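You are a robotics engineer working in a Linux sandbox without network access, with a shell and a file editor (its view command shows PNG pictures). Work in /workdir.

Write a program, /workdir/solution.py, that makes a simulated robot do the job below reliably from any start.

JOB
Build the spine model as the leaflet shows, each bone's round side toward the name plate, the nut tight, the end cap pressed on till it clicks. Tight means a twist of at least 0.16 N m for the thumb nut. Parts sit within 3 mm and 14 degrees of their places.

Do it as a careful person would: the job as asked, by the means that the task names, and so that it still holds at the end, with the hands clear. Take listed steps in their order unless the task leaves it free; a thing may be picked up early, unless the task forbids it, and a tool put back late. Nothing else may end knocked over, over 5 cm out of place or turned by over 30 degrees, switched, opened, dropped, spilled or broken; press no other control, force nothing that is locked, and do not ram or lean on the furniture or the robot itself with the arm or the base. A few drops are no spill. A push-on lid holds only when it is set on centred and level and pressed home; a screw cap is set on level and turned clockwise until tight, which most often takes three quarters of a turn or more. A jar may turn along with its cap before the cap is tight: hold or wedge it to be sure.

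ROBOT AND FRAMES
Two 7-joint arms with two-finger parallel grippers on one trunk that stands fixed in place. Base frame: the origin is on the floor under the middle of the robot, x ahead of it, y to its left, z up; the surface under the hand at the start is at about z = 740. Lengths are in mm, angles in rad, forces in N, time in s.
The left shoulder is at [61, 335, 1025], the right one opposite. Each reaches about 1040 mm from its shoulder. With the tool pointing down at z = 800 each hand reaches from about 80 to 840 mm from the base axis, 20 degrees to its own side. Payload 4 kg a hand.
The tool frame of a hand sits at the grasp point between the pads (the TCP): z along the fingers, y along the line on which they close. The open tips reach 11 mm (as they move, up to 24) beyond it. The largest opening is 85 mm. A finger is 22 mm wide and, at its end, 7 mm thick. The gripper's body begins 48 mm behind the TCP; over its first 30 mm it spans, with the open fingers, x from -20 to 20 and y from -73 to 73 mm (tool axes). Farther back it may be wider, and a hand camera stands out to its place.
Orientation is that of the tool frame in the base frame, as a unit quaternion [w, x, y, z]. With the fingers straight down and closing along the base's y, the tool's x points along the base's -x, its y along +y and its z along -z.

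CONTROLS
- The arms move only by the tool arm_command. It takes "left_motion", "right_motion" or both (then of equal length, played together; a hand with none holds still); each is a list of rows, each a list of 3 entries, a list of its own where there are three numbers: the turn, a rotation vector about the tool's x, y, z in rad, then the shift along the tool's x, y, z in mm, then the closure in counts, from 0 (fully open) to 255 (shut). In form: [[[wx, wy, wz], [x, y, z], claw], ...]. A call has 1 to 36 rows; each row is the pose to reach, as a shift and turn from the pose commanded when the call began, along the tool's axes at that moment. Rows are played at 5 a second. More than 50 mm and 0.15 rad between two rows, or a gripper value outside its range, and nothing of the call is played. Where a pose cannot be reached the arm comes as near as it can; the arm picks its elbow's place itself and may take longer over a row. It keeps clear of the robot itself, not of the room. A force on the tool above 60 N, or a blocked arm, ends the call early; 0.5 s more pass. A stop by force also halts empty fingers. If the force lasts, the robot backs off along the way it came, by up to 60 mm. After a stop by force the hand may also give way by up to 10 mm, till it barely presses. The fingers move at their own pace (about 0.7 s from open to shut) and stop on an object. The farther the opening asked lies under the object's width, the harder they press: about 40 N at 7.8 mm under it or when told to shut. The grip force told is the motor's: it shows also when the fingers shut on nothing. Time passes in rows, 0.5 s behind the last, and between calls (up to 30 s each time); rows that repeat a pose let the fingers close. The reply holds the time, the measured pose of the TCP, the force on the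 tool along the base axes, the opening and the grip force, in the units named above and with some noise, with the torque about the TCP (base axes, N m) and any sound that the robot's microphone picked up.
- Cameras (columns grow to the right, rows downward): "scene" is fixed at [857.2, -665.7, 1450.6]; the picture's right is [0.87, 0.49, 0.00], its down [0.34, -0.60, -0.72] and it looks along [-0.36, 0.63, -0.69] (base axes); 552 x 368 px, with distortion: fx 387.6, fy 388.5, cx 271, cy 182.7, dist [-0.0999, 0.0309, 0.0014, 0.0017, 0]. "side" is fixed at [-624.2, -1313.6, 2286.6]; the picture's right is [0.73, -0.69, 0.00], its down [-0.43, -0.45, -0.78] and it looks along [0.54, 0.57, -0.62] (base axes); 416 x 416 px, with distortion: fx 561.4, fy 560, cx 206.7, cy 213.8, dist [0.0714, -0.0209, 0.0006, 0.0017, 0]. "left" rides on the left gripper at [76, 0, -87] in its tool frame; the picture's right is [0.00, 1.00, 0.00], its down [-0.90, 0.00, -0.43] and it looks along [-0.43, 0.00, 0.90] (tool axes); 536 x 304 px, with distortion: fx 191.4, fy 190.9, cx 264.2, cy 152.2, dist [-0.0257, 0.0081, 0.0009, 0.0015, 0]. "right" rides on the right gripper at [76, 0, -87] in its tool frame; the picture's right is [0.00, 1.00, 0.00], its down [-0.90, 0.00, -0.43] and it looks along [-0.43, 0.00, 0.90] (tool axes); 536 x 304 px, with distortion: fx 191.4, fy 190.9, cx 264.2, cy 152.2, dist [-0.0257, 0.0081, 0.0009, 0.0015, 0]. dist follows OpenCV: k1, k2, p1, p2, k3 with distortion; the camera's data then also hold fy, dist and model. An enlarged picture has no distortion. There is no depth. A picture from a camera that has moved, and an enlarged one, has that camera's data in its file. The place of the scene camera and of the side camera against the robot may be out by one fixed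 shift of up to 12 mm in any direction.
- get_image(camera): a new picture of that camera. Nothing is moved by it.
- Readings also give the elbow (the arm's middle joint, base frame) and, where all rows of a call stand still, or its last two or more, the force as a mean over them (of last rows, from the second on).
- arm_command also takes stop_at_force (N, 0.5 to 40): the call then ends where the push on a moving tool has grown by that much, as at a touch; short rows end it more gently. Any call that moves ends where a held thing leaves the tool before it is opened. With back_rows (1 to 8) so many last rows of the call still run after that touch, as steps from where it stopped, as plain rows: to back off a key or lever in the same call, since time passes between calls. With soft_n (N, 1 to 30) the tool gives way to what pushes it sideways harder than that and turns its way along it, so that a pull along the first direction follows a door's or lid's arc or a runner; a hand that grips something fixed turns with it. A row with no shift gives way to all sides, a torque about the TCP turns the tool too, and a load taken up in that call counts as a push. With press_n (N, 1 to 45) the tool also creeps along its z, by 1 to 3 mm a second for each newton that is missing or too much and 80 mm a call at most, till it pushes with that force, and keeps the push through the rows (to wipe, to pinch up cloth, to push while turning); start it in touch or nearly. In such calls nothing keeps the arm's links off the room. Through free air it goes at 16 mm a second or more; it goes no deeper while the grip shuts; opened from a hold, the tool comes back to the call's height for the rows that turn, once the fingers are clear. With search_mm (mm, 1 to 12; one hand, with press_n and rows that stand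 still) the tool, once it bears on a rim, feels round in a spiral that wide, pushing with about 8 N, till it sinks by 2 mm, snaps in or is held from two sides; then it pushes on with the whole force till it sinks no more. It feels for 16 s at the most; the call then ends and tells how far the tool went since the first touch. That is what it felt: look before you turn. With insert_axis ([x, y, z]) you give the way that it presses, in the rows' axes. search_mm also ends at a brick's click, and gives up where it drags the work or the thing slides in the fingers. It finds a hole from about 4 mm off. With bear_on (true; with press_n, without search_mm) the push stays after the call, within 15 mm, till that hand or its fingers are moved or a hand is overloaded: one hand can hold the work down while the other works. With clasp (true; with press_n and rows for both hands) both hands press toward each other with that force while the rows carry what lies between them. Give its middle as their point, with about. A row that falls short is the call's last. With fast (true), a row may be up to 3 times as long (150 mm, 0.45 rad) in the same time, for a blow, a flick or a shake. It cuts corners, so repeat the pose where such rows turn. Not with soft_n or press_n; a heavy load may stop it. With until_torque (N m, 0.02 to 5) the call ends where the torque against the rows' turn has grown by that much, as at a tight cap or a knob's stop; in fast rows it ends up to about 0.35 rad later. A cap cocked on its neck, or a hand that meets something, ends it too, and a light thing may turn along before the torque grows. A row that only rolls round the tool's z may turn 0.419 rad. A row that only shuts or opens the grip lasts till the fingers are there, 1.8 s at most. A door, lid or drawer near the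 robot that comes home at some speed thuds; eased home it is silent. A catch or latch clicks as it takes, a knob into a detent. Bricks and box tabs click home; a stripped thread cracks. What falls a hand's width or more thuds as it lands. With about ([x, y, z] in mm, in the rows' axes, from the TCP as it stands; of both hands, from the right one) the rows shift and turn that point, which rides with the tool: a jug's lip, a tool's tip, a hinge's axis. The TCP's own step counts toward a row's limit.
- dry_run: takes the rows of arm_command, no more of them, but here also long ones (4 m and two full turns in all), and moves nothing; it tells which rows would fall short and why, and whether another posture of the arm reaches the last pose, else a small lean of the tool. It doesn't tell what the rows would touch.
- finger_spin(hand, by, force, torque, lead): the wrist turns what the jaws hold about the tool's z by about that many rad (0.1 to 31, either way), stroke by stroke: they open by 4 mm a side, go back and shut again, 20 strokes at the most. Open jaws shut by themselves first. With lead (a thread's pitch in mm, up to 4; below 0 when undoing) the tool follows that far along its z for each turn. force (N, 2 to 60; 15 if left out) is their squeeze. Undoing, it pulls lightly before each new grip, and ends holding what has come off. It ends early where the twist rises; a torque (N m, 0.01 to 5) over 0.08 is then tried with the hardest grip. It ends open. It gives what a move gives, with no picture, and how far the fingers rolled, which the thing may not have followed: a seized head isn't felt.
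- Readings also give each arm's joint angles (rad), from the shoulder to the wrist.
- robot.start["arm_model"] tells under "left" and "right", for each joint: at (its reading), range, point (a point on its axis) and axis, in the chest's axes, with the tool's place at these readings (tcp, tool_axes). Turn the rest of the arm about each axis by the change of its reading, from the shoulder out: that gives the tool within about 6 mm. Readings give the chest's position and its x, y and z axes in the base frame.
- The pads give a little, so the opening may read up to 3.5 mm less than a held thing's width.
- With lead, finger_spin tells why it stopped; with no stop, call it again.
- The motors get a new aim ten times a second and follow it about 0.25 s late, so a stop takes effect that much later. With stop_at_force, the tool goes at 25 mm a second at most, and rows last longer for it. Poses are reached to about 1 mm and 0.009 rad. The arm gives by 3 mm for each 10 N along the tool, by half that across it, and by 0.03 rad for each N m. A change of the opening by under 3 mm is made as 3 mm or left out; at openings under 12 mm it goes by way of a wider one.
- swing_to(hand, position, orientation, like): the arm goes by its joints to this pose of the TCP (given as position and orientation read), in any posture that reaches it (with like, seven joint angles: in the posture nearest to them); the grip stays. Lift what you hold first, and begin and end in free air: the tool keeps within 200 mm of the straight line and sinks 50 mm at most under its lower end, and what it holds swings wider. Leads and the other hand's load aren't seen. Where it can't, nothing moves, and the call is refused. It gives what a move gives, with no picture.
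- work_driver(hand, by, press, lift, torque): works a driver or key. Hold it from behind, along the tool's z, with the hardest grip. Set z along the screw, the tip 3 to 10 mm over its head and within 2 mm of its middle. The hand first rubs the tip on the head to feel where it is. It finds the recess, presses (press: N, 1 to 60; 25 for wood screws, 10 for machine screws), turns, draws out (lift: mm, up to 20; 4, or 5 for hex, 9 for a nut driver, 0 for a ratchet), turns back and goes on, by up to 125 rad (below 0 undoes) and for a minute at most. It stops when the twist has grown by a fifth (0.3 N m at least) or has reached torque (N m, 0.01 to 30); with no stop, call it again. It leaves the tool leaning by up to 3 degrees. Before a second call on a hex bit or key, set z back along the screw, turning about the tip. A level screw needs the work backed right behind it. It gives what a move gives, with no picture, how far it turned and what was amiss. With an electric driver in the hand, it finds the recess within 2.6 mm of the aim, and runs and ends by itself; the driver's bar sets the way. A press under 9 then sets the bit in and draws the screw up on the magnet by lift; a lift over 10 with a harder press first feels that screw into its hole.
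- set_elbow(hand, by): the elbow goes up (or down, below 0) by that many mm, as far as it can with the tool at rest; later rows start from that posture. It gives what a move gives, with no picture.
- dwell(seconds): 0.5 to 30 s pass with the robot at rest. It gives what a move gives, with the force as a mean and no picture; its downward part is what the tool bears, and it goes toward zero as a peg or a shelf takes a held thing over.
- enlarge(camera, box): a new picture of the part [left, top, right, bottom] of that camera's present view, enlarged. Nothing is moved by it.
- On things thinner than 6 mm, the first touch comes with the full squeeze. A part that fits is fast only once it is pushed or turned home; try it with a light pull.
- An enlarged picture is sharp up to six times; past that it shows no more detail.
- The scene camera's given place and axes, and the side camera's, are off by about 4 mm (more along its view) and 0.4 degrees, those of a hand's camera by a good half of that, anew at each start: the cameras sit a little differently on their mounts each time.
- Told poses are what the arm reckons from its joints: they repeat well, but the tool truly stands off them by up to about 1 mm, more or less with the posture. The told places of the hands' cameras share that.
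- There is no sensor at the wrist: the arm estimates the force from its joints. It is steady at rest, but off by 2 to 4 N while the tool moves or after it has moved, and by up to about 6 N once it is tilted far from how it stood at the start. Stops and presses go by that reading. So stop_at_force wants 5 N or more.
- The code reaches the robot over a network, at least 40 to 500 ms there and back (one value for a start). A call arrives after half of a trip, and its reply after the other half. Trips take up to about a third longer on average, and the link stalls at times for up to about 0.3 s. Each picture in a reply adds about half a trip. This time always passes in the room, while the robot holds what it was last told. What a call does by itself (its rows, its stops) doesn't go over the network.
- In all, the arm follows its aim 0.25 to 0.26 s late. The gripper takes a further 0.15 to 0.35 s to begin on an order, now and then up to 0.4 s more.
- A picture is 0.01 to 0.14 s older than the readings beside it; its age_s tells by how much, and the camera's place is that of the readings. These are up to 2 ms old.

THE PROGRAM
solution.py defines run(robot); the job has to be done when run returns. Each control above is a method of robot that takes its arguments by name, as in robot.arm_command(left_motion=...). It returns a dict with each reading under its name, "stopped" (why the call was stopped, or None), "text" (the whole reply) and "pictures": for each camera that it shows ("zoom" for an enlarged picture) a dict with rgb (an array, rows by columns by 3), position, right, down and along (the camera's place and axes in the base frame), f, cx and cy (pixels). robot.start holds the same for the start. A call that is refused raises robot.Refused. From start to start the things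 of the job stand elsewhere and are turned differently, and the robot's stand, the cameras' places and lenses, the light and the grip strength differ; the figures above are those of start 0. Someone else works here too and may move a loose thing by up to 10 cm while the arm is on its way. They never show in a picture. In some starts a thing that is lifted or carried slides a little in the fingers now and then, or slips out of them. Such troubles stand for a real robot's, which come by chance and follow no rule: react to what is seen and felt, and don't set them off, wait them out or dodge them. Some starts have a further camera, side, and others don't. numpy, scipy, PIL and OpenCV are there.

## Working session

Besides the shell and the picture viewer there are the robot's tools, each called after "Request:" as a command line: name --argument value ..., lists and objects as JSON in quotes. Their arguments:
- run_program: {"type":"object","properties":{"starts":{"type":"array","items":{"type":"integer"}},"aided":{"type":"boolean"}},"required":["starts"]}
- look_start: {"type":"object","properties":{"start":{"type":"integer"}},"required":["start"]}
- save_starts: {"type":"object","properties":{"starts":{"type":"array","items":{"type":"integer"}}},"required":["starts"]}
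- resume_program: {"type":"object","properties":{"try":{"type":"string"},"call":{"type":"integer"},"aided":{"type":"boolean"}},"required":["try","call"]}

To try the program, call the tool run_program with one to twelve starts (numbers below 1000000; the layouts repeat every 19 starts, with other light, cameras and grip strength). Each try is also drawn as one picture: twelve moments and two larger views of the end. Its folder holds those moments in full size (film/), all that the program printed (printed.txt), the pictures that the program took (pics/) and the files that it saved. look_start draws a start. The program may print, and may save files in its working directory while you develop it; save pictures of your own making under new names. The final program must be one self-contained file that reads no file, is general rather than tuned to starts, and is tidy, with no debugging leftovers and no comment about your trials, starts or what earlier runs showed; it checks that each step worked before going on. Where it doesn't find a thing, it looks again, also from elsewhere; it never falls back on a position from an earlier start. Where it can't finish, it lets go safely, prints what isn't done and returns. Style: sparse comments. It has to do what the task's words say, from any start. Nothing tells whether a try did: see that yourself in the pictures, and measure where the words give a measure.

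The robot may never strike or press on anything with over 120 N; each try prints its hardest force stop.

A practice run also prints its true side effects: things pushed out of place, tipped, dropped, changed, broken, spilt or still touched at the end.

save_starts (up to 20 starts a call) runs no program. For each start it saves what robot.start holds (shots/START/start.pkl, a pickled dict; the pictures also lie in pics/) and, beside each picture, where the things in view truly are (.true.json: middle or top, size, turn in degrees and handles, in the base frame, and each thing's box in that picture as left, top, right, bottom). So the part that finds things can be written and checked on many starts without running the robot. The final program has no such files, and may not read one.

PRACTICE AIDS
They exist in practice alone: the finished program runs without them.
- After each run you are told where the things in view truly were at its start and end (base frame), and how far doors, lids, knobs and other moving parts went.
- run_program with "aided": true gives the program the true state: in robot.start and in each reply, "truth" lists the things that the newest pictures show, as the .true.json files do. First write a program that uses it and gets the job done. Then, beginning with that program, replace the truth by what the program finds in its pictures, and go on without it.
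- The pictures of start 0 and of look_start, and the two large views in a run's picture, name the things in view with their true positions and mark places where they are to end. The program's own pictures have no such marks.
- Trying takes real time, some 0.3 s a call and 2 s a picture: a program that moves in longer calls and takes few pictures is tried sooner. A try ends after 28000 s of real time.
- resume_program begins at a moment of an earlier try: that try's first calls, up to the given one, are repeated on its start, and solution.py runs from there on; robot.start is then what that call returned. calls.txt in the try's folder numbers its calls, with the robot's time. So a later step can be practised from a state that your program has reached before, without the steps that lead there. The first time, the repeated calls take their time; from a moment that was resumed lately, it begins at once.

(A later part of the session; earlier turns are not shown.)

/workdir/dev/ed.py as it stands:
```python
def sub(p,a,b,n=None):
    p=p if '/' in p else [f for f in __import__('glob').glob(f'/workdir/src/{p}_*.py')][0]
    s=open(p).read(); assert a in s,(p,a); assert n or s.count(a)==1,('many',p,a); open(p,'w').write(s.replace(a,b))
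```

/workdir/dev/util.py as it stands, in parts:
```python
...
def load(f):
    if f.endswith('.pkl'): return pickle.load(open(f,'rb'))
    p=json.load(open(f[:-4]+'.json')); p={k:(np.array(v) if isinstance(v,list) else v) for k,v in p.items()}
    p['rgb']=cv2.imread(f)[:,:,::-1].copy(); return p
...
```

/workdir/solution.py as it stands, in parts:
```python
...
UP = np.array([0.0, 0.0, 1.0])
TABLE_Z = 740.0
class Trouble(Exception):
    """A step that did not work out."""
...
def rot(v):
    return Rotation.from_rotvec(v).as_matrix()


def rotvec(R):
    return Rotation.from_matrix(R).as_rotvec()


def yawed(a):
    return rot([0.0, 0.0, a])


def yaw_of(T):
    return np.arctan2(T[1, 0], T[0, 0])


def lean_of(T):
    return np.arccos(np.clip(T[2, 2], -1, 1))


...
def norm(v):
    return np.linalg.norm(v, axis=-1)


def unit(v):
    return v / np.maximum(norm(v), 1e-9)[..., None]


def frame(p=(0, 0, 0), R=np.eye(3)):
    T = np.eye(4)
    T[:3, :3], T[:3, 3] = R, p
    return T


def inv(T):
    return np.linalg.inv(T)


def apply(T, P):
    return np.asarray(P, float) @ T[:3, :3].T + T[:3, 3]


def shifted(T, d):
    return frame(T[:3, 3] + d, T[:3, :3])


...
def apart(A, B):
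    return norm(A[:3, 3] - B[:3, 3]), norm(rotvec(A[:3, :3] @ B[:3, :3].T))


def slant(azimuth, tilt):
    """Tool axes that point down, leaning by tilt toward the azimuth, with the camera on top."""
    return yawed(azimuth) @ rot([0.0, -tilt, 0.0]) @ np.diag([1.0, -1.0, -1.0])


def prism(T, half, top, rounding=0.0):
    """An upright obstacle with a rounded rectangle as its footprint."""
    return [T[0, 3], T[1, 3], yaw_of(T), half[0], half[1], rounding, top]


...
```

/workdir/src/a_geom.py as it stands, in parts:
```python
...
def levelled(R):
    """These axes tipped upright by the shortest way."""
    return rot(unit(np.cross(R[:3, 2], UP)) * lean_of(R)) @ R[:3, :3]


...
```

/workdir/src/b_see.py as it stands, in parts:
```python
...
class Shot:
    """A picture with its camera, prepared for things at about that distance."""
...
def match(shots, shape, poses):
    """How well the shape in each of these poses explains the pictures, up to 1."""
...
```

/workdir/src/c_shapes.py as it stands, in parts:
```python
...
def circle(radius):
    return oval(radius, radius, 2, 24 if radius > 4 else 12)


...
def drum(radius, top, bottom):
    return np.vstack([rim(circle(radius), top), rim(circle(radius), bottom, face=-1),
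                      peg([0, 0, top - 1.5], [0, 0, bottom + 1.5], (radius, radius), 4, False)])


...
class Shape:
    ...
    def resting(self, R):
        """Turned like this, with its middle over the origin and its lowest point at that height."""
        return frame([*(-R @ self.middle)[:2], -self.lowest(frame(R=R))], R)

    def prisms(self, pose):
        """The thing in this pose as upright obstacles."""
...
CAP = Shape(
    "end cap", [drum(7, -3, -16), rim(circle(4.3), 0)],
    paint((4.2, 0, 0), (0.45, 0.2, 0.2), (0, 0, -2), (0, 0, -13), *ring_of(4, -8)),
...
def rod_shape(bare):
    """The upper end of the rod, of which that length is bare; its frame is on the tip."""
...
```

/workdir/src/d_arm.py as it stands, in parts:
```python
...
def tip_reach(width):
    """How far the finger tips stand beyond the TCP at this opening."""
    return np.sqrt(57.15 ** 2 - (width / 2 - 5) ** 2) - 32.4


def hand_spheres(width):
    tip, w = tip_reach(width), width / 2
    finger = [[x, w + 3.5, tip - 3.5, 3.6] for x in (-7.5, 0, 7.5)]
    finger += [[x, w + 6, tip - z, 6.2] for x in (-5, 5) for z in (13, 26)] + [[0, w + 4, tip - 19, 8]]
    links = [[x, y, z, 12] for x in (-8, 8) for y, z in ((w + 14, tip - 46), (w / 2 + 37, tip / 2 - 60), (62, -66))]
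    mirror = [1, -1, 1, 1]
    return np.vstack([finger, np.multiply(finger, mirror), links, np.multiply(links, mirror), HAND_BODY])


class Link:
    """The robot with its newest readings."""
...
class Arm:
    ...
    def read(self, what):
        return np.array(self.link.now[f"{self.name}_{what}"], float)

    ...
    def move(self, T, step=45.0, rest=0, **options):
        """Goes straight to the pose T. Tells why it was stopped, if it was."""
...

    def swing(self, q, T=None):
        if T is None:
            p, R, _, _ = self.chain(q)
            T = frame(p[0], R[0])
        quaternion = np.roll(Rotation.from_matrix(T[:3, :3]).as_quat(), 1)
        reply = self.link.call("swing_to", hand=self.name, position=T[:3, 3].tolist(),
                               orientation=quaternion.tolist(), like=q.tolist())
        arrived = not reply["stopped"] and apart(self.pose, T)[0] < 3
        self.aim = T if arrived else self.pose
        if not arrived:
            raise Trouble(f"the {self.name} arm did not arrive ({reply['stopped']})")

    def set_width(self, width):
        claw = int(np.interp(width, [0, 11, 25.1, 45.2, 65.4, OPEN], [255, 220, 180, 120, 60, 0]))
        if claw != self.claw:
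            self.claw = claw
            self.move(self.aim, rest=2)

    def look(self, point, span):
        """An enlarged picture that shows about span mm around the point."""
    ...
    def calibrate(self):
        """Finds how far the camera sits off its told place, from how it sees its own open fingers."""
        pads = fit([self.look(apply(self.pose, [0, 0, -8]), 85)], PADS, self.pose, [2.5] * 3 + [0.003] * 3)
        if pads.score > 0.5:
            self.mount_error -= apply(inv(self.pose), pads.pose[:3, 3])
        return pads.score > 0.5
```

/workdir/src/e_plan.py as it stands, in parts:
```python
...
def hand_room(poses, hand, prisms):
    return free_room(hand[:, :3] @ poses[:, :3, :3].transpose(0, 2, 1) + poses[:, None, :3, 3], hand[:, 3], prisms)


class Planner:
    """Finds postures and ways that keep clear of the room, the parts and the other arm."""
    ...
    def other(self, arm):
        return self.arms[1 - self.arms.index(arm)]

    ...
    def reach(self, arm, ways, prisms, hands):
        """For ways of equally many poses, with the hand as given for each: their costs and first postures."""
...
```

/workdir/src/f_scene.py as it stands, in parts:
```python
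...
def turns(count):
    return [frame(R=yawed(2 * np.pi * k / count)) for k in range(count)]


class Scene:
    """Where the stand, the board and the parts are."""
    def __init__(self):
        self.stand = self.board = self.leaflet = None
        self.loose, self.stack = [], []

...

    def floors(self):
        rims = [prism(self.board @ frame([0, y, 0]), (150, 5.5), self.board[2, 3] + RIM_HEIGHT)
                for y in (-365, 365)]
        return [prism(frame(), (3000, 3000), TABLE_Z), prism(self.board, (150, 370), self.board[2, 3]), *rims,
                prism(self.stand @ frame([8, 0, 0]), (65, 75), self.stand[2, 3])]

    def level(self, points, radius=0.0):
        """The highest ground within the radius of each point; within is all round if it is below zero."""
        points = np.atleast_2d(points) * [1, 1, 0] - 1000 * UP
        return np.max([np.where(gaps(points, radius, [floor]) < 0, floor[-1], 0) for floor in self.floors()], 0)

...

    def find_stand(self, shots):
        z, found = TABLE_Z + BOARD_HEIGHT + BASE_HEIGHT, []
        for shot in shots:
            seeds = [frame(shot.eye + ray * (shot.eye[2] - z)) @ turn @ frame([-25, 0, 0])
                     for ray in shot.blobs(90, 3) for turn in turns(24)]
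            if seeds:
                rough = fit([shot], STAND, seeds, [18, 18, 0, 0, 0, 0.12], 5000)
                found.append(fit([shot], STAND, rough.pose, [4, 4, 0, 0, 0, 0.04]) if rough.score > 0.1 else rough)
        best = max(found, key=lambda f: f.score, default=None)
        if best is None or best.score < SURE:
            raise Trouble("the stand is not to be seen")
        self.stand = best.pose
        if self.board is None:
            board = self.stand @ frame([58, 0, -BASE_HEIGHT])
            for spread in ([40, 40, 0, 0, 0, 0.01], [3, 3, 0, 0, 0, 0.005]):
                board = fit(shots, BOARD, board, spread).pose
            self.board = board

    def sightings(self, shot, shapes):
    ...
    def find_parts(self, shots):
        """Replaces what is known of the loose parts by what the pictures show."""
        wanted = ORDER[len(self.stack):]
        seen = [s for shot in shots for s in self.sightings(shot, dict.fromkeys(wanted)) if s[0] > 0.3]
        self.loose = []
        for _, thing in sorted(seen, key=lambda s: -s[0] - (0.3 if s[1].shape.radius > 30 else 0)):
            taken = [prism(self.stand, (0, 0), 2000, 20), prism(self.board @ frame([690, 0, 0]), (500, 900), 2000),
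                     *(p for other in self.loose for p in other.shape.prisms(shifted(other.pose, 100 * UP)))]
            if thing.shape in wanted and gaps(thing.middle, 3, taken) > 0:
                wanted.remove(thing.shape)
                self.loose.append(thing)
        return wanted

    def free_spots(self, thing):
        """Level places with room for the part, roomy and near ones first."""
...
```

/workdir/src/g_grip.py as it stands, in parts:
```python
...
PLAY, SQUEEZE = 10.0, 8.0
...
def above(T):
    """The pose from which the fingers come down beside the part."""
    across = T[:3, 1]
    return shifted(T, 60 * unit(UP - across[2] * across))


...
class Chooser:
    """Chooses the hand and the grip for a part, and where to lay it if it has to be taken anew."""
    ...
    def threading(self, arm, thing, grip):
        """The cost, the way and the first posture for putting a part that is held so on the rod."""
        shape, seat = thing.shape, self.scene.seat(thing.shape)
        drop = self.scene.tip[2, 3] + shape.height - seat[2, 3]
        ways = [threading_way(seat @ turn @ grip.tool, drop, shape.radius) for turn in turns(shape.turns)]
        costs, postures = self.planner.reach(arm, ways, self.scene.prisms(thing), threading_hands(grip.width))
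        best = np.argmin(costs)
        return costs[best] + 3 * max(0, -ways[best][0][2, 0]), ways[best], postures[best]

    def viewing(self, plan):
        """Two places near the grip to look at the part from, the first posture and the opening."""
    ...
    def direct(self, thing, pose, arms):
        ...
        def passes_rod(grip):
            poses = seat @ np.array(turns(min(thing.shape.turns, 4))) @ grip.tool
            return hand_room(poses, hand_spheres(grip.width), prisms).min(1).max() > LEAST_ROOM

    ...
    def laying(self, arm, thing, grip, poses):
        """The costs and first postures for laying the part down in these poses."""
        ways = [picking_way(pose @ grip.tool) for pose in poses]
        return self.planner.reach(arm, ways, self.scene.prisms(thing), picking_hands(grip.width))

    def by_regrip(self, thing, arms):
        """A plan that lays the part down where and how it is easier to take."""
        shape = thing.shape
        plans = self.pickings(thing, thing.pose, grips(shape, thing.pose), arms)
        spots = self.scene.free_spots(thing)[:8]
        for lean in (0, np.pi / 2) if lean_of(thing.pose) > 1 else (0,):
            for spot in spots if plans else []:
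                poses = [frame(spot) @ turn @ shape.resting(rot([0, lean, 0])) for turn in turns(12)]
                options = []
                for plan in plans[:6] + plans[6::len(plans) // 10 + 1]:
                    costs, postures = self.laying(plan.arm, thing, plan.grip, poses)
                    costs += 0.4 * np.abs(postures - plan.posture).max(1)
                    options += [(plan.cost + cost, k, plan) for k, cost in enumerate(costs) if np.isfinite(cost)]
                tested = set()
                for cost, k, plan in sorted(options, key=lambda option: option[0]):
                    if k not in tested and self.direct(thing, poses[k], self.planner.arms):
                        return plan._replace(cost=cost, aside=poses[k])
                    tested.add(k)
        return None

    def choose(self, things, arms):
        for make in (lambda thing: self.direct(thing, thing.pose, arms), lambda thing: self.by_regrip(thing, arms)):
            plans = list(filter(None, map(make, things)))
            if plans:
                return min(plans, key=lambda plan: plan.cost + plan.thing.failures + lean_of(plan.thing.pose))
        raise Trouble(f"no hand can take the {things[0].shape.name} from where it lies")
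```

```bash
cd /workdir && cat > src/h_job.py <<'E'
# ---------------------------------------------------------------- the job

SURVEY_Z, TOUCH, TWIST, PATIENCE = 1105.0, 7.0, 0.25, 12
DOWNWARD = slant(np.pi, 0)


class Job:
    def __init__(self, robot):
        self.link = Link(robot)
        self.arms = [Arm(self.link, name) for name in ("left", "right")]
        self.planner, self.scene = Planner(self.arms), Scene()
        self.chooser = Chooser(self.planner, self.scene)
        self.held, self.surveys, self.informed = None, 0, False
        self.tight = self.clicked = False

    def travel(self, arm, posture, T):
        self.rest(self.planner.other(arm))
        self.planner.travel(arm, posture, T, self.scene.prisms())

    def rest(self, arm):
        if np.abs(arm.joints - arm.resting).max() > 0.05:
            self.planner.travel(arm, arm.resting, None, self.scene.prisms())

    def enter(self, options, width):
        """Of the options (arm, ways, their costs), goes to the start of the best way."""
        found = []
        for arm, ways, extras in options:
            costs, postures = self.planner.reach(arm, ways, self.scene.prisms(), [hand_spheres(width)] * len(ways[0]))
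            found += [(cost, arm, way, posture) for cost, way, posture in zip(costs + extras, ways, postures)]
        cost, arm, way, posture = min(found, key=lambda option: option[0])
        if not np.isfinite(cost):
            raise Trouble("the place is out of reach")
        self.travel(arm, posture, way[0])
        arm.set_width(width)
        return arm, way

    def survey(self):
        """Looks over the whole table with both hands, each time from somewhat other places."""
        wide, near = [], []
        shift = RANDOM.uniform([-80, -70, 0], [0, 70, 0]) * (self.surveys > 0)
        self.surveys += 1
        for arm, y in zip(self.arms, (190, -320)):
            for x in (615, 400):
                self.enter([(arm, [[frame(shift + [x, y, SURVEY_Z], DOWNWARD)]], 0)], OPEN)
                arm.calibrate()
                wide.append(arm.look([680, 0.8 * y, TABLE_Z], 520))
                near += [arm.look([x + dx, y + dy, TABLE_Z], 240) for dx in (-65, 120) for dy in (-150, 150)]
            self.enter([(arm, [[frame([330, 340 * arm.side, SURVEY_Z], DOWNWARD)]], 0)], OPEN)
            arm.resting = arm.joints
        self.scene.find_stand(wide, near)
        self.scene.find_parts(near)
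        self.informed = True

    def inspect(self, plan):
        arm, thing = plan.arm, plan.thing
        views, posture, width = self.chooser.viewing(plan)
        self.travel(arm, posture, views[0])
        arm.set_width(width)
        shots = []
        for view in views:
            arm.go(view)
            shots.append(arm.look(thing.middle, 2 * thing.shape.radius + 45))
        if not self.scene.measure(thing, shots):
            self.informed = False
            raise Trouble(f"the {thing.shape.name} is not where it was seen")

    def fetch(self, shape):
        things = [thing for thing in self.scene.loose if thing.shape is shape]
        if not things:
            self.informed = False
            raise Trouble(f"the {shape.name} is not to be seen")
        plan = self.chooser.choose(things, self.arms)
        try:
            self.inspect(plan)
            self.pick(self.chooser.choose([plan.thing], self.arms))
        except Trouble:
            plan.thing.failures += 1
            raise

    def pick(self, plan):
        arm, thing, grip = plan.arm, plan.thing, plan.grip
        shape, T = thing.shape, thing.pose @ grip.tool
        arm.set_width(grip.width + PLAY)
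        self.travel(arm, plan.posture, above(T))
        try:
            arm.feel(T, TOUCH + 1, 10)
            if apart(arm.pose, T)[0] > 2.5:
                raise Trouble(f"the fingers met something beside the {shape.name}")
            seen = fit([arm.look(thing.middle, 2 * shape.radius + 25)], shape, thing.pose, [2, 2, 0.5, 0, 0, 0.04])
            if seen.score < 0.2 or apart(seen.pose, thing.pose)[0] > 4:
                raise Trouble(f"the {shape.name} is not between the fingers")
            arm.set_width(grip.width - SQUEEZE)
            if not arm.holds(grip.width):
                raise Trouble(f"the fingers did not close properly on the {shape.name}")
        except Trouble:
            arm.set_width(grip.width + PLAY)
            arm.go(above(T))
            raise
        self.held, self.misses = plan, 0
        self.scene.loose.remove(thing)
        arm.load = np.c_[apply(inv(grip.tool), shape.balls[:, :3]), shape.balls[:, 3]]
        arm.go(above(T), 25)

    def let_go(self):
        arm, grip = self.held.arm, self.held.grip
        self.held, arm.load = None, arm.load[:0]
        arm.set_width(grip.width + PLAY)

    def lay_down(self):
        _, arm, thing, grip, _, aside = self.held
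        pose, posture = self.chooser.laying_place(arm, thing, grip, aside)
        T = pose @ grip.tool
        self.travel(arm, posture, above(T))
        arm.feel(shifted(T, -3 * UP), TOUCH, 13)
        thing.pose = pose
        self.scene.loose.append(thing)
        self.let_go()
        arm.go(above(T))

    def find_rod(self, arm, views):
        scene = self.scene
        if self.tight:
            mark, pose = NUT, shifted(scene.stand, scene.stack_height * UP)
        else:
            mark, pose = rod_shape(ROD_LENGTH - scene.stack_height), scene.tip
        shots = []
        for view in views:
            arm.go(view)
            shots.append(arm.look(pose[:3, 3] - 10 * UP, 70))
        rod = fit(shots, mark, pose, [2.5, 2.5, 0.6, 0, 0, 0])
        if rod.score < 0.15:
            self.informed = False
            raise Trouble("the rod is not where it was seen")
        scene.stand = shifted(scene.stand, (rod.pose - pose)[:3, 3] * [1, 1, 0])

    def in_hand(self, arm, shape, tool):
        """The grip as it really is."""
        pose = arm.pose @ inv(tool)
        shots = [arm.look(apply(pose, shape.middle), 2 * shape.radius + 25)]
        firm = fit(shots, shape, pose, [1.5, 1.5, 0.5, 0, 0, 0.05 * (shape.turns < 3)])
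        free = fit(shots, shape, pose, [3, 3, 2, 0.12, 0.12, 0.08 * (shape.turns < 3)])
        found = free if free.snug > firm.snug + 0.08 else firm
        if found.score < 0.2:
            raise Trouble(f"the {shape.name} does not sit in the fingers as it should")
        return inv(found.pose) @ arm.pose

    def lower(self, arm, seated, drop):
        """Slides the part down the rod; drop is how far over its seat it meets the tip."""
        def height():
            return arm.pose[2, 3] - seated[2, 3]

        arm.go(shifted(seated, (drop + 4) * UP))
        if drop > 25:
            arm.move(shifted(seated, (drop - 10) * UP), 2, stop_at_force=TOUCH - 1)
        if drop <= 25 or height() < drop - 4:
            for wiggle in (0, 0.05, -0.05):
                aim = frame(seated[:3, 3], yawed(wiggle) @ seated[:3, :3])
                arm.feel(shifted(aim, -4 * UP), TOUCH + 60 * abs(wiggle), 11)
                if height() < 3 or not arm.holds(self.held.grip.width):
                    break
                arm.go(shifted(aim, (height() + 3) * UP))
        return height() < 3

    def mount(self):
        _, arm, thing, grip, _, _ = self.held
        shape, scene = thing.shape, self.scene
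        self.misses += 1
        cost, way, posture = self.chooser.threading(arm, thing, grip)
        if not np.isfinite(cost):
            raise Trouble(f"the {shape.name} cannot go on the rod as it is held")
        self.travel(arm, posture, way[0])
        self.find_rod(arm, way[:2])
        seat = frame(scene.seat(shape)[:3, 3], (way[4] @ inv(grip.tool))[:3, :3])
        tool = self.in_hand(arm, shape, grip.tool)
        seated, drop = seat @ tool, scene.drop(shape)
        over = shifted(seated, (drop + 12) * UP)
        arm.go(over)
        self.link.heard = ""
        felt = self.lower(arm, seated, drop)
        if not felt and arm.holds(grip.width):
            arm.go(over, 15)
            raise Trouble(f"the {shape.name} did not go down the rod")
        felt = felt and arm.holds(grip.width)
        self.let_go()
        arm.go(arm.aim @ frame([0, 0, -55]))
        arm.go(seated @ frame([0, 0, -55]))
        seen = fit([arm.look(apply(seat, shape.middle), 2 * shape.radius + 35)], shape, seat, [1, 1, 1, 0, 0, 0.04])
        if not felt and seen.score < SURE:
            self.informed = False
            raise Trouble(f"the {shape.name} is not on the rod")
        scene.stack.append(shape)

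    def tighten(self):
        scene, options = self.scene, []
        home = shifted(scene.stand, scene.stack_height * UP)
        centre = home[:3, 3] + (tip_reach(NUT.holds[0].width) - NUT.height - 1) * UP
        for arm in self.arms:
            back = unit((arm.points[1] - centre) * [1, 1, 0])
            ways = [[frame(centre + d, turn[:3, :3] @ DOWNWARD) for d in (55 * back + 30 * UP, 20 * back + 22 * UP, 0)]
                    for turn in turns(12)]
            options.append((arm, ways, 0))
        arm, way = self.enter(options, OPEN)

        def measure(poses):
            shots = []
            for pose in poses:
                arm.go(frame(pose[:3, 3], levelled(-arm.aim) * -1))
                if pose is not way[1]:
                    shots.append(arm.look(home[:3, 3], 60))
            nut = fit(shots, NUT, [home, scene.seat(NUT)], [2, 2, 2, 0, 0, 0])
            if nut.score < SURE:
                raise Trouble("the thumb nut is not to be seen on the rod")
            return nut.pose[:3, 3]

        centre[:2] = measure(way)[:2]
        stopped = None
        for _ in range(5):
            arm.go(frame(centre, -levelled(-arm.aim)))
            stopped = arm.spin(4 * np.pi, TWIST)
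            if stopped:
                break
        arm.set_width(OPEN)
        gap = measure(way[::-1])[2] - home[2, 3]
        if "twist" not in str(stopped) or gap > 2.5:
            raise Trouble("the thumb nut is not tight yet")
        self.tight = True

    def press_cap(self):
        top = self.scene.seat(CAP)[:3, 3]
        leans = np.repeat([0, 0.1, 0.2, 0.3], 12)
        poses = [frame(top, slant(k * np.pi / 6, lean)) @ frame([0, 0, -tip_reach(0)]) for k, lean in enumerate(leans)]
        ways = [[shifted(T, 20 * UP), shifted(T, 6 * UP)] for T in poses]
        arm, way = self.enter([(arm, ways, 15 * leans) for arm in self.arms], 0)
        try:
            if not arm.move(shifted(way[1], -10 * UP), 2, stop_at_force=TOUCH - 1):
                raise Trouble("the end cap is not to be felt")
            for force in (15, 25, 35, 45):
                arm.press(force)
                if "snap" in self.link.heard or "click" in self.link.heard:
                    self.clicked = True
                    return
            raise Trouble("the end cap did not click")
        finally:
            arm.aim = arm.pose
            arm.go(way[0])

    def step(self):
        stack = self.scene.stack
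        if self.held and not self.held.arm.holds(self.held.grip.width):
            print(f"The {self.held.thing.shape.name} slipped out of the fingers.")
            self.let_go()
            self.informed = False
        elif self.held and self.held.aside is None and self.informed and self.misses < 3:
            self.mount()
        elif self.held:
            self.lay_down()
        elif not self.informed:
            self.survey()
        elif NUT in stack and not self.tight:
            self.tighten()
        elif CAP in stack:
            self.press_cap()
        else:
            self.fetch(ORDER[len(stack)])

    def build(self):
        for arm in self.arms:
            arm.move(shifted(arm.pose, max(0, SURVEY_Z - arm.pose[2, 3]) * UP))
            arm.resting = arm.joints
        steps, done = 0, 0
        while not self.clicked and steps < 3 * PATIENCE:
            try:
                self.step()
            except Trouble as why:
                print(f"Trouble: {why}.")
            steps, done = steps + 1 if done == len(self.scene.stack) else 0, len(self.scene.stack)

    def finish(self):
        for action in (lambda: self.held and self.lay_down(), *(lambda a=arm: self.rest(a) for arm in self.arms)):
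            try:
                action()
            except Trouble as why:
                print(f"Trouble: {why}.")
        left = [shape.name for shape in ORDER[len(self.scene.stack):]]
        if left:
            print("Not on the rod:", ", ".join(left))
        if not self.tight:
            print("The thumb nut is not tight.")
        print("The spine model is built." if self.clicked else "The end cap has not clicked.")


def run(robot):
    job = Job(robot)
    job.build()
    job.finish()
E
dev/py - <<'E'
from ed import *
sub('h','''                arm.go(frame(pose[:3, 3], levelled(-arm.aim) * -1))''','''                arm.go(frame(pose[:3, 3], plumb(arm.aim)))''')
sub('h','''frame(centre, -levelled(-arm.aim))''','''frame(centre, plumb(arm.aim))''')
sub('a','''def prism(T''','''def plumb(T):
    return slant(yaw_of(T), 0)


def prism(T''')
sub('d','''    def swing(self''','''    def feel(self, T, force, slow):
        """Goes toward T until it touches something, the last mm slowly. Tells whether it did."""
        way = T[:3, 3] - self.aim[:3, 3]
        if norm(way) > slow + 3 and self.move(shifted(T, -slow * unit(way)), 8, stop_at_force=force):
            return True
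        return bool(self.move(T, 1.5, stop_at_force=force))

    def press(self, force):
        rows = [[[0, 0, 0], [0, 0, 0], self.claw]] * 10
        self.link.call("arm_command", **{f"{self.name}_motion": rows}, press_n=force,
                       insert_axis=(-self.pose[2, :3]).tolist())

    def spin(self, by, torque):
        stopped = self.link.call("finger_spin", hand=self.name, by=by, lead=1.0, torque=torque)["stopped"]
        self.aim, self.claw = self.pose, claw_for(self.width)
        return stopped

    def holds(self, width):
        return -4.5 < self.width - width < 3 and self.read("gripper_force") > 5

    def swing(self''')
sub('d','''        claw = int(np.interp(width, [0, 11, 25.1, 45.2, 65.4, OPEN], [255, 220, 180, 120, 60, 0]))
        if claw != self.claw:
            self.claw = claw
''','''        if claw_for(width) != self.claw:
            self.claw = claw_for(width)
''')
sub('d','''def hand_spheres(''','''def claw_for(width):
    return int(np.interp(width, [0, 11, 25.1, 45.2, 65.4, OPEN], [255, 220, 180, 120, 60, 0]))


def hand_spheres(''')
sub('d','''        pads = fit([self.look(apply(self.pose, [0, 0, -8]), 85)], PADS, self.pose, [2.5] * 3 + [0.003] * 3)
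        if pads.score > 0.5:
            self.mount_error -= apply(inv(self.pose), pads.pose[:3, 3])
        return pads.score > 0.5
''','''        if not self.mount_error.any():
            pads = fit([self.look(apply(self.pose, [0, 0, -8]), 85)], PADS, self.pose, [2.5] * 3 + [0.003] * 3)
            if pads.score > 0.5:
                self.mount_error = -apply(inv(self.pose), pads.pose[:3, 3])
''')
sub('c','''[drum(7, -3, -16), rim(circle(4.3), 0)],''','''[drum(7, -3, -16), rim(circle(4.3), 0), rim(circle(2.9), -16, face=-1, hole=True)],''')
sub('g','''        shape, seat = thing.shape, self.scene.seat(thing.shape)
        drop = self.scene.tip[2, 3] + shape.height - seat[2, 3]
''','''        shape, seat, drop = thing.shape, self.scene.seat(thing.shape), self.scene.drop(thing.shape)
''')
sub('g',"return hand_room(poses, hand_spheres(grip.width), prisms).min(1).max() > LEAST_ROOM","return grip.tool[2, 2] < -0.4 and hand_room(poses, hand_spheres(grip.width), prisms).min(1).max() > LEAST_ROOM")
sub('g','''    def by_regrip(''','''    def laying_place(self, arm, thing, grip, wished):
        """The wished pose or, failing that, any other in which the part can be laid down, and the posture."""
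        leans = (0, np.pi / 2, np.pi) if lean_of(thing.pose) > 1 else (0,)
        choices = [[frame(spot) @ turn @ thing.shape.resting(rot([0, lean, 0])) for turn in turns(12)]
                   for lean in leans for spot in self.scene.free_spots(thing)[:8]]
        for poses in choices if wished is None else [[wished]] + choices:
            costs, postures = self.laying(arm, thing, grip, poses)
            if np.isfinite(costs.min()):
                return poses[np.argmin(costs)], postures[np.argmin(costs)]
        raise Trouble(f"there is no place to lay the {thing.shape.name} down")

    def by_regrip(''')
sub('f',"        self.loose, self.stack = [], []","        self.loose, self.stack, self.mirages = [], [], []")
sub('f','''    def floors(self):''','''    def drop(self, shape):
        """How far the part goes down from where it meets the rod's tip."""
        return self.tip[2, 3] + shape.height - self.seat(shape)[2, 3]

    def floors(self):''')
sub('f',"def find_stand(self, shots):","def find_stand(self, shots, near):")
sub('f','''            board = self.stand @ frame([58, 0, -BASE_HEIGHT])
            for spread in ([40, 40, 0, 0, 0, 0.01], [3, 3, 0, 0, 0, 0.005]):
                board = fit(shots, BOARD, board, spread).pose
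            self.board = board
''','''            board = fit(shots, BOARD, self.stand @ frame([58, 0, -BASE_HEIGHT]), [30, 30, 0, 0, 0, 0.02]).pose
            self.board = fit(near, BOARD, board, [3, 3, 0, 0, 0, 0.005], 500).pose
            seeds = [self.board @ frame([190, y, -BOARD_HEIGHT]) for y in range(-100, 401, 50)]
            self.leaflet = fit(shots[:1], LEAFLET, seeds, [18, 25, 0, 0, 0, 0.06], 6000).pose
''')
sub('f','''        self.loose = []
        for _, thing in sorted(seen, key=lambda s: -s[0] - (0.3 if s[1].shape.radius > 30 else 0)):
            taken = [prism(self.stand, (0, 0), 2000, 20), prism(self.board @ frame([690, 0, 0]), (500, 900), 2000),
''','''
        def rank(sighting):
            score, thing = sighting
            doubts = sum(m.shape is thing.shape and norm(m.middle - thing.middle) < 15 for m in self.mirages)
            doubts += self.level(thing.middle)[0] == self.stand[2, 3]
            return 0.2 * doubts - score - 0.3 * (thing.shape.radius > 30)

        self.loose = []
        for _, thing in sorted(seen, key=rank):
            taken = [prism(self.stand, (0, 0), 2000, 20), prism(self.leaflet @ frame([200, 0, 0]), (200, 212), 2000),
''')
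sub('f','''        return wanted

''','''
    def measure(self, thing, shots):
        """Takes the part's pose from near pictures. Tells whether they show it."""
        shape, about = thing.shape, frame(thing.shape.middle)
        flips = [np.eye(4)] + [about @ frame(R=rot([0, np.pi, 0])) @ inv(about)] * (shape in (NUT, CAP))
        free = max((fit(shots, shape, thing.pose @ flip, [4, 4, 2.5, 0.15, 0.15, 0.12], 3000) for flip in flips),
                   key=lambda found: found.snug + found.score)
        middle, best = apply(free.pose, shape.middle), free
        if lean_of(free.pose) < 0.35:
            flat = shifted(shape.resting(levelled(free.pose)), [*middle[:2], self.level(free.pose[:3, 3], 6)[0]])
            firm = fit(shots, shape, flat, [1.5, 1.5, 0, 0, 0, 0.04])
            best = free if free.snug > firm.snug + 0.06 else firm
        rivals = [match(shots, other, best.pose[None])[0] for other in VERTEBRAE if shape in VERTEBRAE]
        if best.score < SURE or best.score < max(rivals, default=0):
            self.mirages.append(thing)
            return False
        thing.pose = best.pose
        return True

''')
E
cat > dev/log.py <<'E'


# ---- development log
import pickle as _pk, time as _time, os as _os, traceback as _tb
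_LOG={'shots':[],'fits':[],'events':[]}; _S={}
def _say(*a):
    print(f"[{_S['job'].link.now['t']:.0f}|{_S['n']}]",*a,flush=True)
def _r(v,k=1): return np.round(np.asarray(v,float),k).tolist()
class _Robot:
    def __init__(s,r): s._r=r; s.start=r.start; s.Refused=r.Refused
    def __getattr__(s,name):
        def call(**k):
            _S['n']+=1
            out=getattr(s._r,name)(**k); _S['reply']=out
            if name!='enlarge':
                if out.get('stopped') and 'as much as was asked' not in out['stopped']: _say('STOP',name,out['stopped'][:150])
                if out.get('heard'): _say('HEARD',out['heard'])
                if name=='finger_spin': _say('spin',out.get('fingers rolled'),out[k['hand']+'_position'])
            return out
        return call
_shot_init=Shot.__init__
def _init(s,picture,tool,mount_error,distance):
    _shot_init(s,picture,tool,mount_error,distance); s.id=len(_LOG['shots'])
    _LOG['shots'].append(dict(n=_S['n'],pic={k:v for k,v in picture.items() if k!='rgb'},tool=tool,err=mount_error.copy(),dist=distance,truth=_S['reply'].get('truth')))
Shot.__init__=_init
_fit=fit
def fit(shots,shape,seeds,spread,tries=1500):
    r=_fit(shots,shape,seeds,spread,tries); who=__import__('sys')._getframe(1).f_code.co_name
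    if who not in('sightings',):
        s0=np.reshape(seeds,(-1,4,4))[0]
        _LOG['fits'].append(dict(who=who,shots=[s.id for s in shots],shape=shape.name,seeds=np.array(seeds) if np.size(seeds)<200 else s0,spread=spread,pose=r.pose,score=r.score,snug=r.snug,stack=len(_S['job'].scene.stack)))
        if who!='find_stand' or shape is not STAND: _say(f"  {who[:9]} {shape.name[:6]} {r.score:.2f}/{r.snug:.2f} d",_r((r.pose-s0)[:3,3]),_r(np.degrees(rotvec(r.pose[:3,:3]@s0[:3,:3].T)),0),'#',shots[0].id)
    return r
def _wrap(cls,name,before=None,after=None):
    f=getattr(cls,name)
    def g(s,*a,**k):
        if before: before(s,*a)
        r=f(s,*a,**k)
        if after: after(s,r,*a)
        return r
    setattr(cls,name,g)
def _pick(s,p): _say('PICK',p.thing.shape.name,p.arm.name,'pitch',round(np.degrees(np.arccos(-p.grip.tool[2,2]))),'w',round(p.grip.width,1),'at',_r(p.thing.middle),'lean',round(np.degrees(lean_of(p.thing.pose))),'ASIDE' if p.aside is not None else '')
_wrap(Job,'pick',_pick,lambda s,r,p:_say('  held',p.arm.width,p.arm.read('gripper_force')))
_wrap(Job,'lower',None,lambda s,r,arm,seated,drop,*a:_say('  lowered',r,_r((arm.pose-seated)[:3,3]),'F',_r(arm.read('contact_force')),'w',arm.width,'rod',_r(s.scene.stand[:2,3])))
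_wrap(Job,'survey',None,lambda s,r:_say('SURVEY stand',_r(s.scene.stand[:3,3]),_r(np.degrees(yaw_of(s.scene.stand))),[(t.shape.name[:3],*_r(t.middle[:2],0)) for t in s.scene.loose]))
def _feel(s,r,T,*a):
    if r: _say('  touch',_r((s.pose-T)[:3,3]),_r(s.read('contact_force')))
_wrap(Arm,'feel',None,_feel)
_ji=Job.__init__
def _jinit(s,robot): _S['job']=s; _ji(s,robot)
Job.__init__=_jinit
_run=run
def run(robot):
    _S['n']=0; t0=_time.process_time(); _LOG['truth']=robot.start.get('truth')
    try: _run(_Robot(robot))
    except Exception: _tb.print_exc(file=__import__('sys').stdout)
    finally:
        _say('cpu',round(_time.process_time()-t0)); _pk.dump(_LOG,open('log.pk','wb'))
E
cat > dev/mk.sh <<'E'
#!/bin/bash
cd /workdir; cat src/*.py > solution.py; [ "$1" = final ] || cat dev/log.py $1 >> solution.py; python3 -m py_compile solution.py && rm -rf __pycache__
E
printf '\n\n' >> src/g_grip.py; dev/mk.sh; git add -A src dev >/dev/null; git commit -qm "job logic" ; python3 -m pyflakes solution.py 2>&1 | head
```

```text
python3.13: No module named pyflakesbash: git: command not found
bash: git: command not found
```

Request:
run_program --starts '[0]' --aided true

```text
start 0: the program ran to its end; ended at 849 s after 541 calls; force stops 0; side effects: none; picture: runs/019_start0/film.png
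truly, at the start (base frame, mm): sacrum middle [689.0, -113.0, 780.0], turned -104.0 degrees; spinal disc middle [346.0, -101.0, 744.0], turned -173.0 degrees; red-tipped vertebra middle [711.0, 190.0, 764.0], turned 22.0 degrees; spinal disc middle [392.0, -204.0, 744.0], turned 44.0 degrees; yellow-tipped vertebra middle [752.0, -263.0, 764.0], turned -99.0 degrees; spinal disc middle [451.0, -281.0, 750.0], turned -83.0 degrees; green-tipped vertebra middle [573.0, 159.0, 764.0], turned 180.0 degrees; spinal disc middle [443.0, 23.0, 749.0], turned 121.0 degrees; blue-tipped vertebra middle [436.0, 171.0, 755.0], turned -28.0 degrees; spinal disc middle [521.0, -222.0, 753.0], turned -80.0 degrees; purple-tipped vertebra middle [636.0, 351.0, 764.0], turned -90.0 degrees; spinal disc middle [552.0, -293.0, 753.0], turned -62.0 degrees; steel collar middle [756.0, -161.0, 753.0], turned -145.0 degrees; thumb nut middle [731.0, 39.0, 755.0], turned 15.0 degrees; end cap middle [735.0, 83.0, 757.0], turned 32.0 degrees; spine stand middle [560.0, 17.0, 892.0], turned -90.0 degrees
truly, at the end (base frame, mm): sacrum middle [559.0, 17.0, 794.0], turned -87.0 degrees; spinal disc middle [552.0, 17.0, 895.0], turned -90.0 degrees; red-tipped vertebra middle [575.0, 17.0, 847.0], turned -90.0 degrees; spinal disc middle [552.0, 17.0, 827.0], turned -89.0 degrees; yellow-tipped vertebra middle [575.0, 17.0, 881.0], turned -90.0 degrees; spinal disc middle [451.0, -281.0, 750.0], turned -83.0 degrees; green-tipped vertebra middle [576.0, 17.0, 915.0], turned -90.0 degrees; spinal disc middle [552.0, 17.0, 963.0], turned -90.0 degrees; blue-tipped vertebra middle [575.0, 17.0, 949.0], turned -90.0 degrees; spinal disc middle [552.0, 17.0, 929.0], turned -90.0 degrees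; purple-tipped vertebra middle [576.0, 17.0, 982.0], turned -90.0 degrees; spinal disc middle [552.0, 17.0, 861.0], turned 90.0 degrees; steel collar middle [756.0, -161.0, 753.0], turned -145.0 degrees; thumb nut middle [731.0, 39.0, 755.0], turned 15.0 degrees; end cap middle [735.0, 83.0, 757.0], turned 32.0 degrees
0, 0.0] # 113
[822|529]   in_hand purple 0.63/0.73 d [0.3, 0.6, 0.2] [-0.0, -0.0, -0.0] # 115
[822|529]   in_hand purple 0.63/0.73 d [0.4, 0.7, 0.5] [-1.0, -0.0, -0.0] # 115
[832|534]   touch [-0.0, 0.2, 5.6] [-0.9, 1.1, 1.9]
[832|534]   lowered True [-0.0, 0.2, 1.6] F [-0.9, 1.1, 1.9] w 40.7 rod [551.7, 17.2]
[835|538]   mount purple 0.49/0.70 d [-0.0, -0.3, 0.8] [-0.0, 0.0, -0.0] # 116
Trouble: no hand can take the disc from where it lies.
Trouble: no hand can take the disc from where it lies.
Trouble: no hand can take the disc from where it lies.
Trouble: no hand can take the disc from where it lies.
Trouble: no hand can take the disc from where it lies.
Trouble: no hand can take the disc from where it lies.
Trouble: no hand can take the disc from where it lies.
Trouble: no hand can take the disc from where it lies.
Trouble: no hand can take the disc from where it lies.
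Trouble: no hand can take the disc from where it lies.
Trouble: no hand can take the disc from where it lies.
Trouble: no hand can take the disc from where it lies.
Trouble: no hand can take the disc from where it lies.
Trouble: no hand can take the disc from where it lies.
Trouble: no hand can take the disc from where it lies.
Trouble: no hand can take the disc from where it lies.
Trouble: no hand can take the disc from where it lies.
Trouble: no hand can take the disc from where it lies.
Trouble: no hand can take the disc from where it lies.
Trouble: no hand can take the disc from where it lies.
Trouble: no hand can take the disc from where it lies.
Trouble: no hand can take the disc from where it lies.
Trouble: no hand can take the disc from where it lies.
Trouble: no hand can take the disc from where it lies.
Trouble: no hand can take the disc from where it lies.
Trouble: no hand can take the disc from where it lies.
Trouble: no hand can take the disc from where it lies.
Trouble: no hand can take the disc from where it lies.
Trouble: no hand can take the disc from where it lies.
Trouble: no hand can take the disc from where it lies.
Trouble: no hand can take the disc from where it lies.
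Trouble: no hand can take the disc from where it lies.
Trouble: no hand can take the disc from where it lies.
Trouble: no hand can take the disc from where it lies.
Trouble: no hand can take the disc from where it lies.
Trouble: no hand can take the disc from where it lies.
Not on the rod: disc, steel collar, thumb nut, end cap
The thumb nut is not tight.
The end cap has not clicked.
[849|541] cpu 49
```

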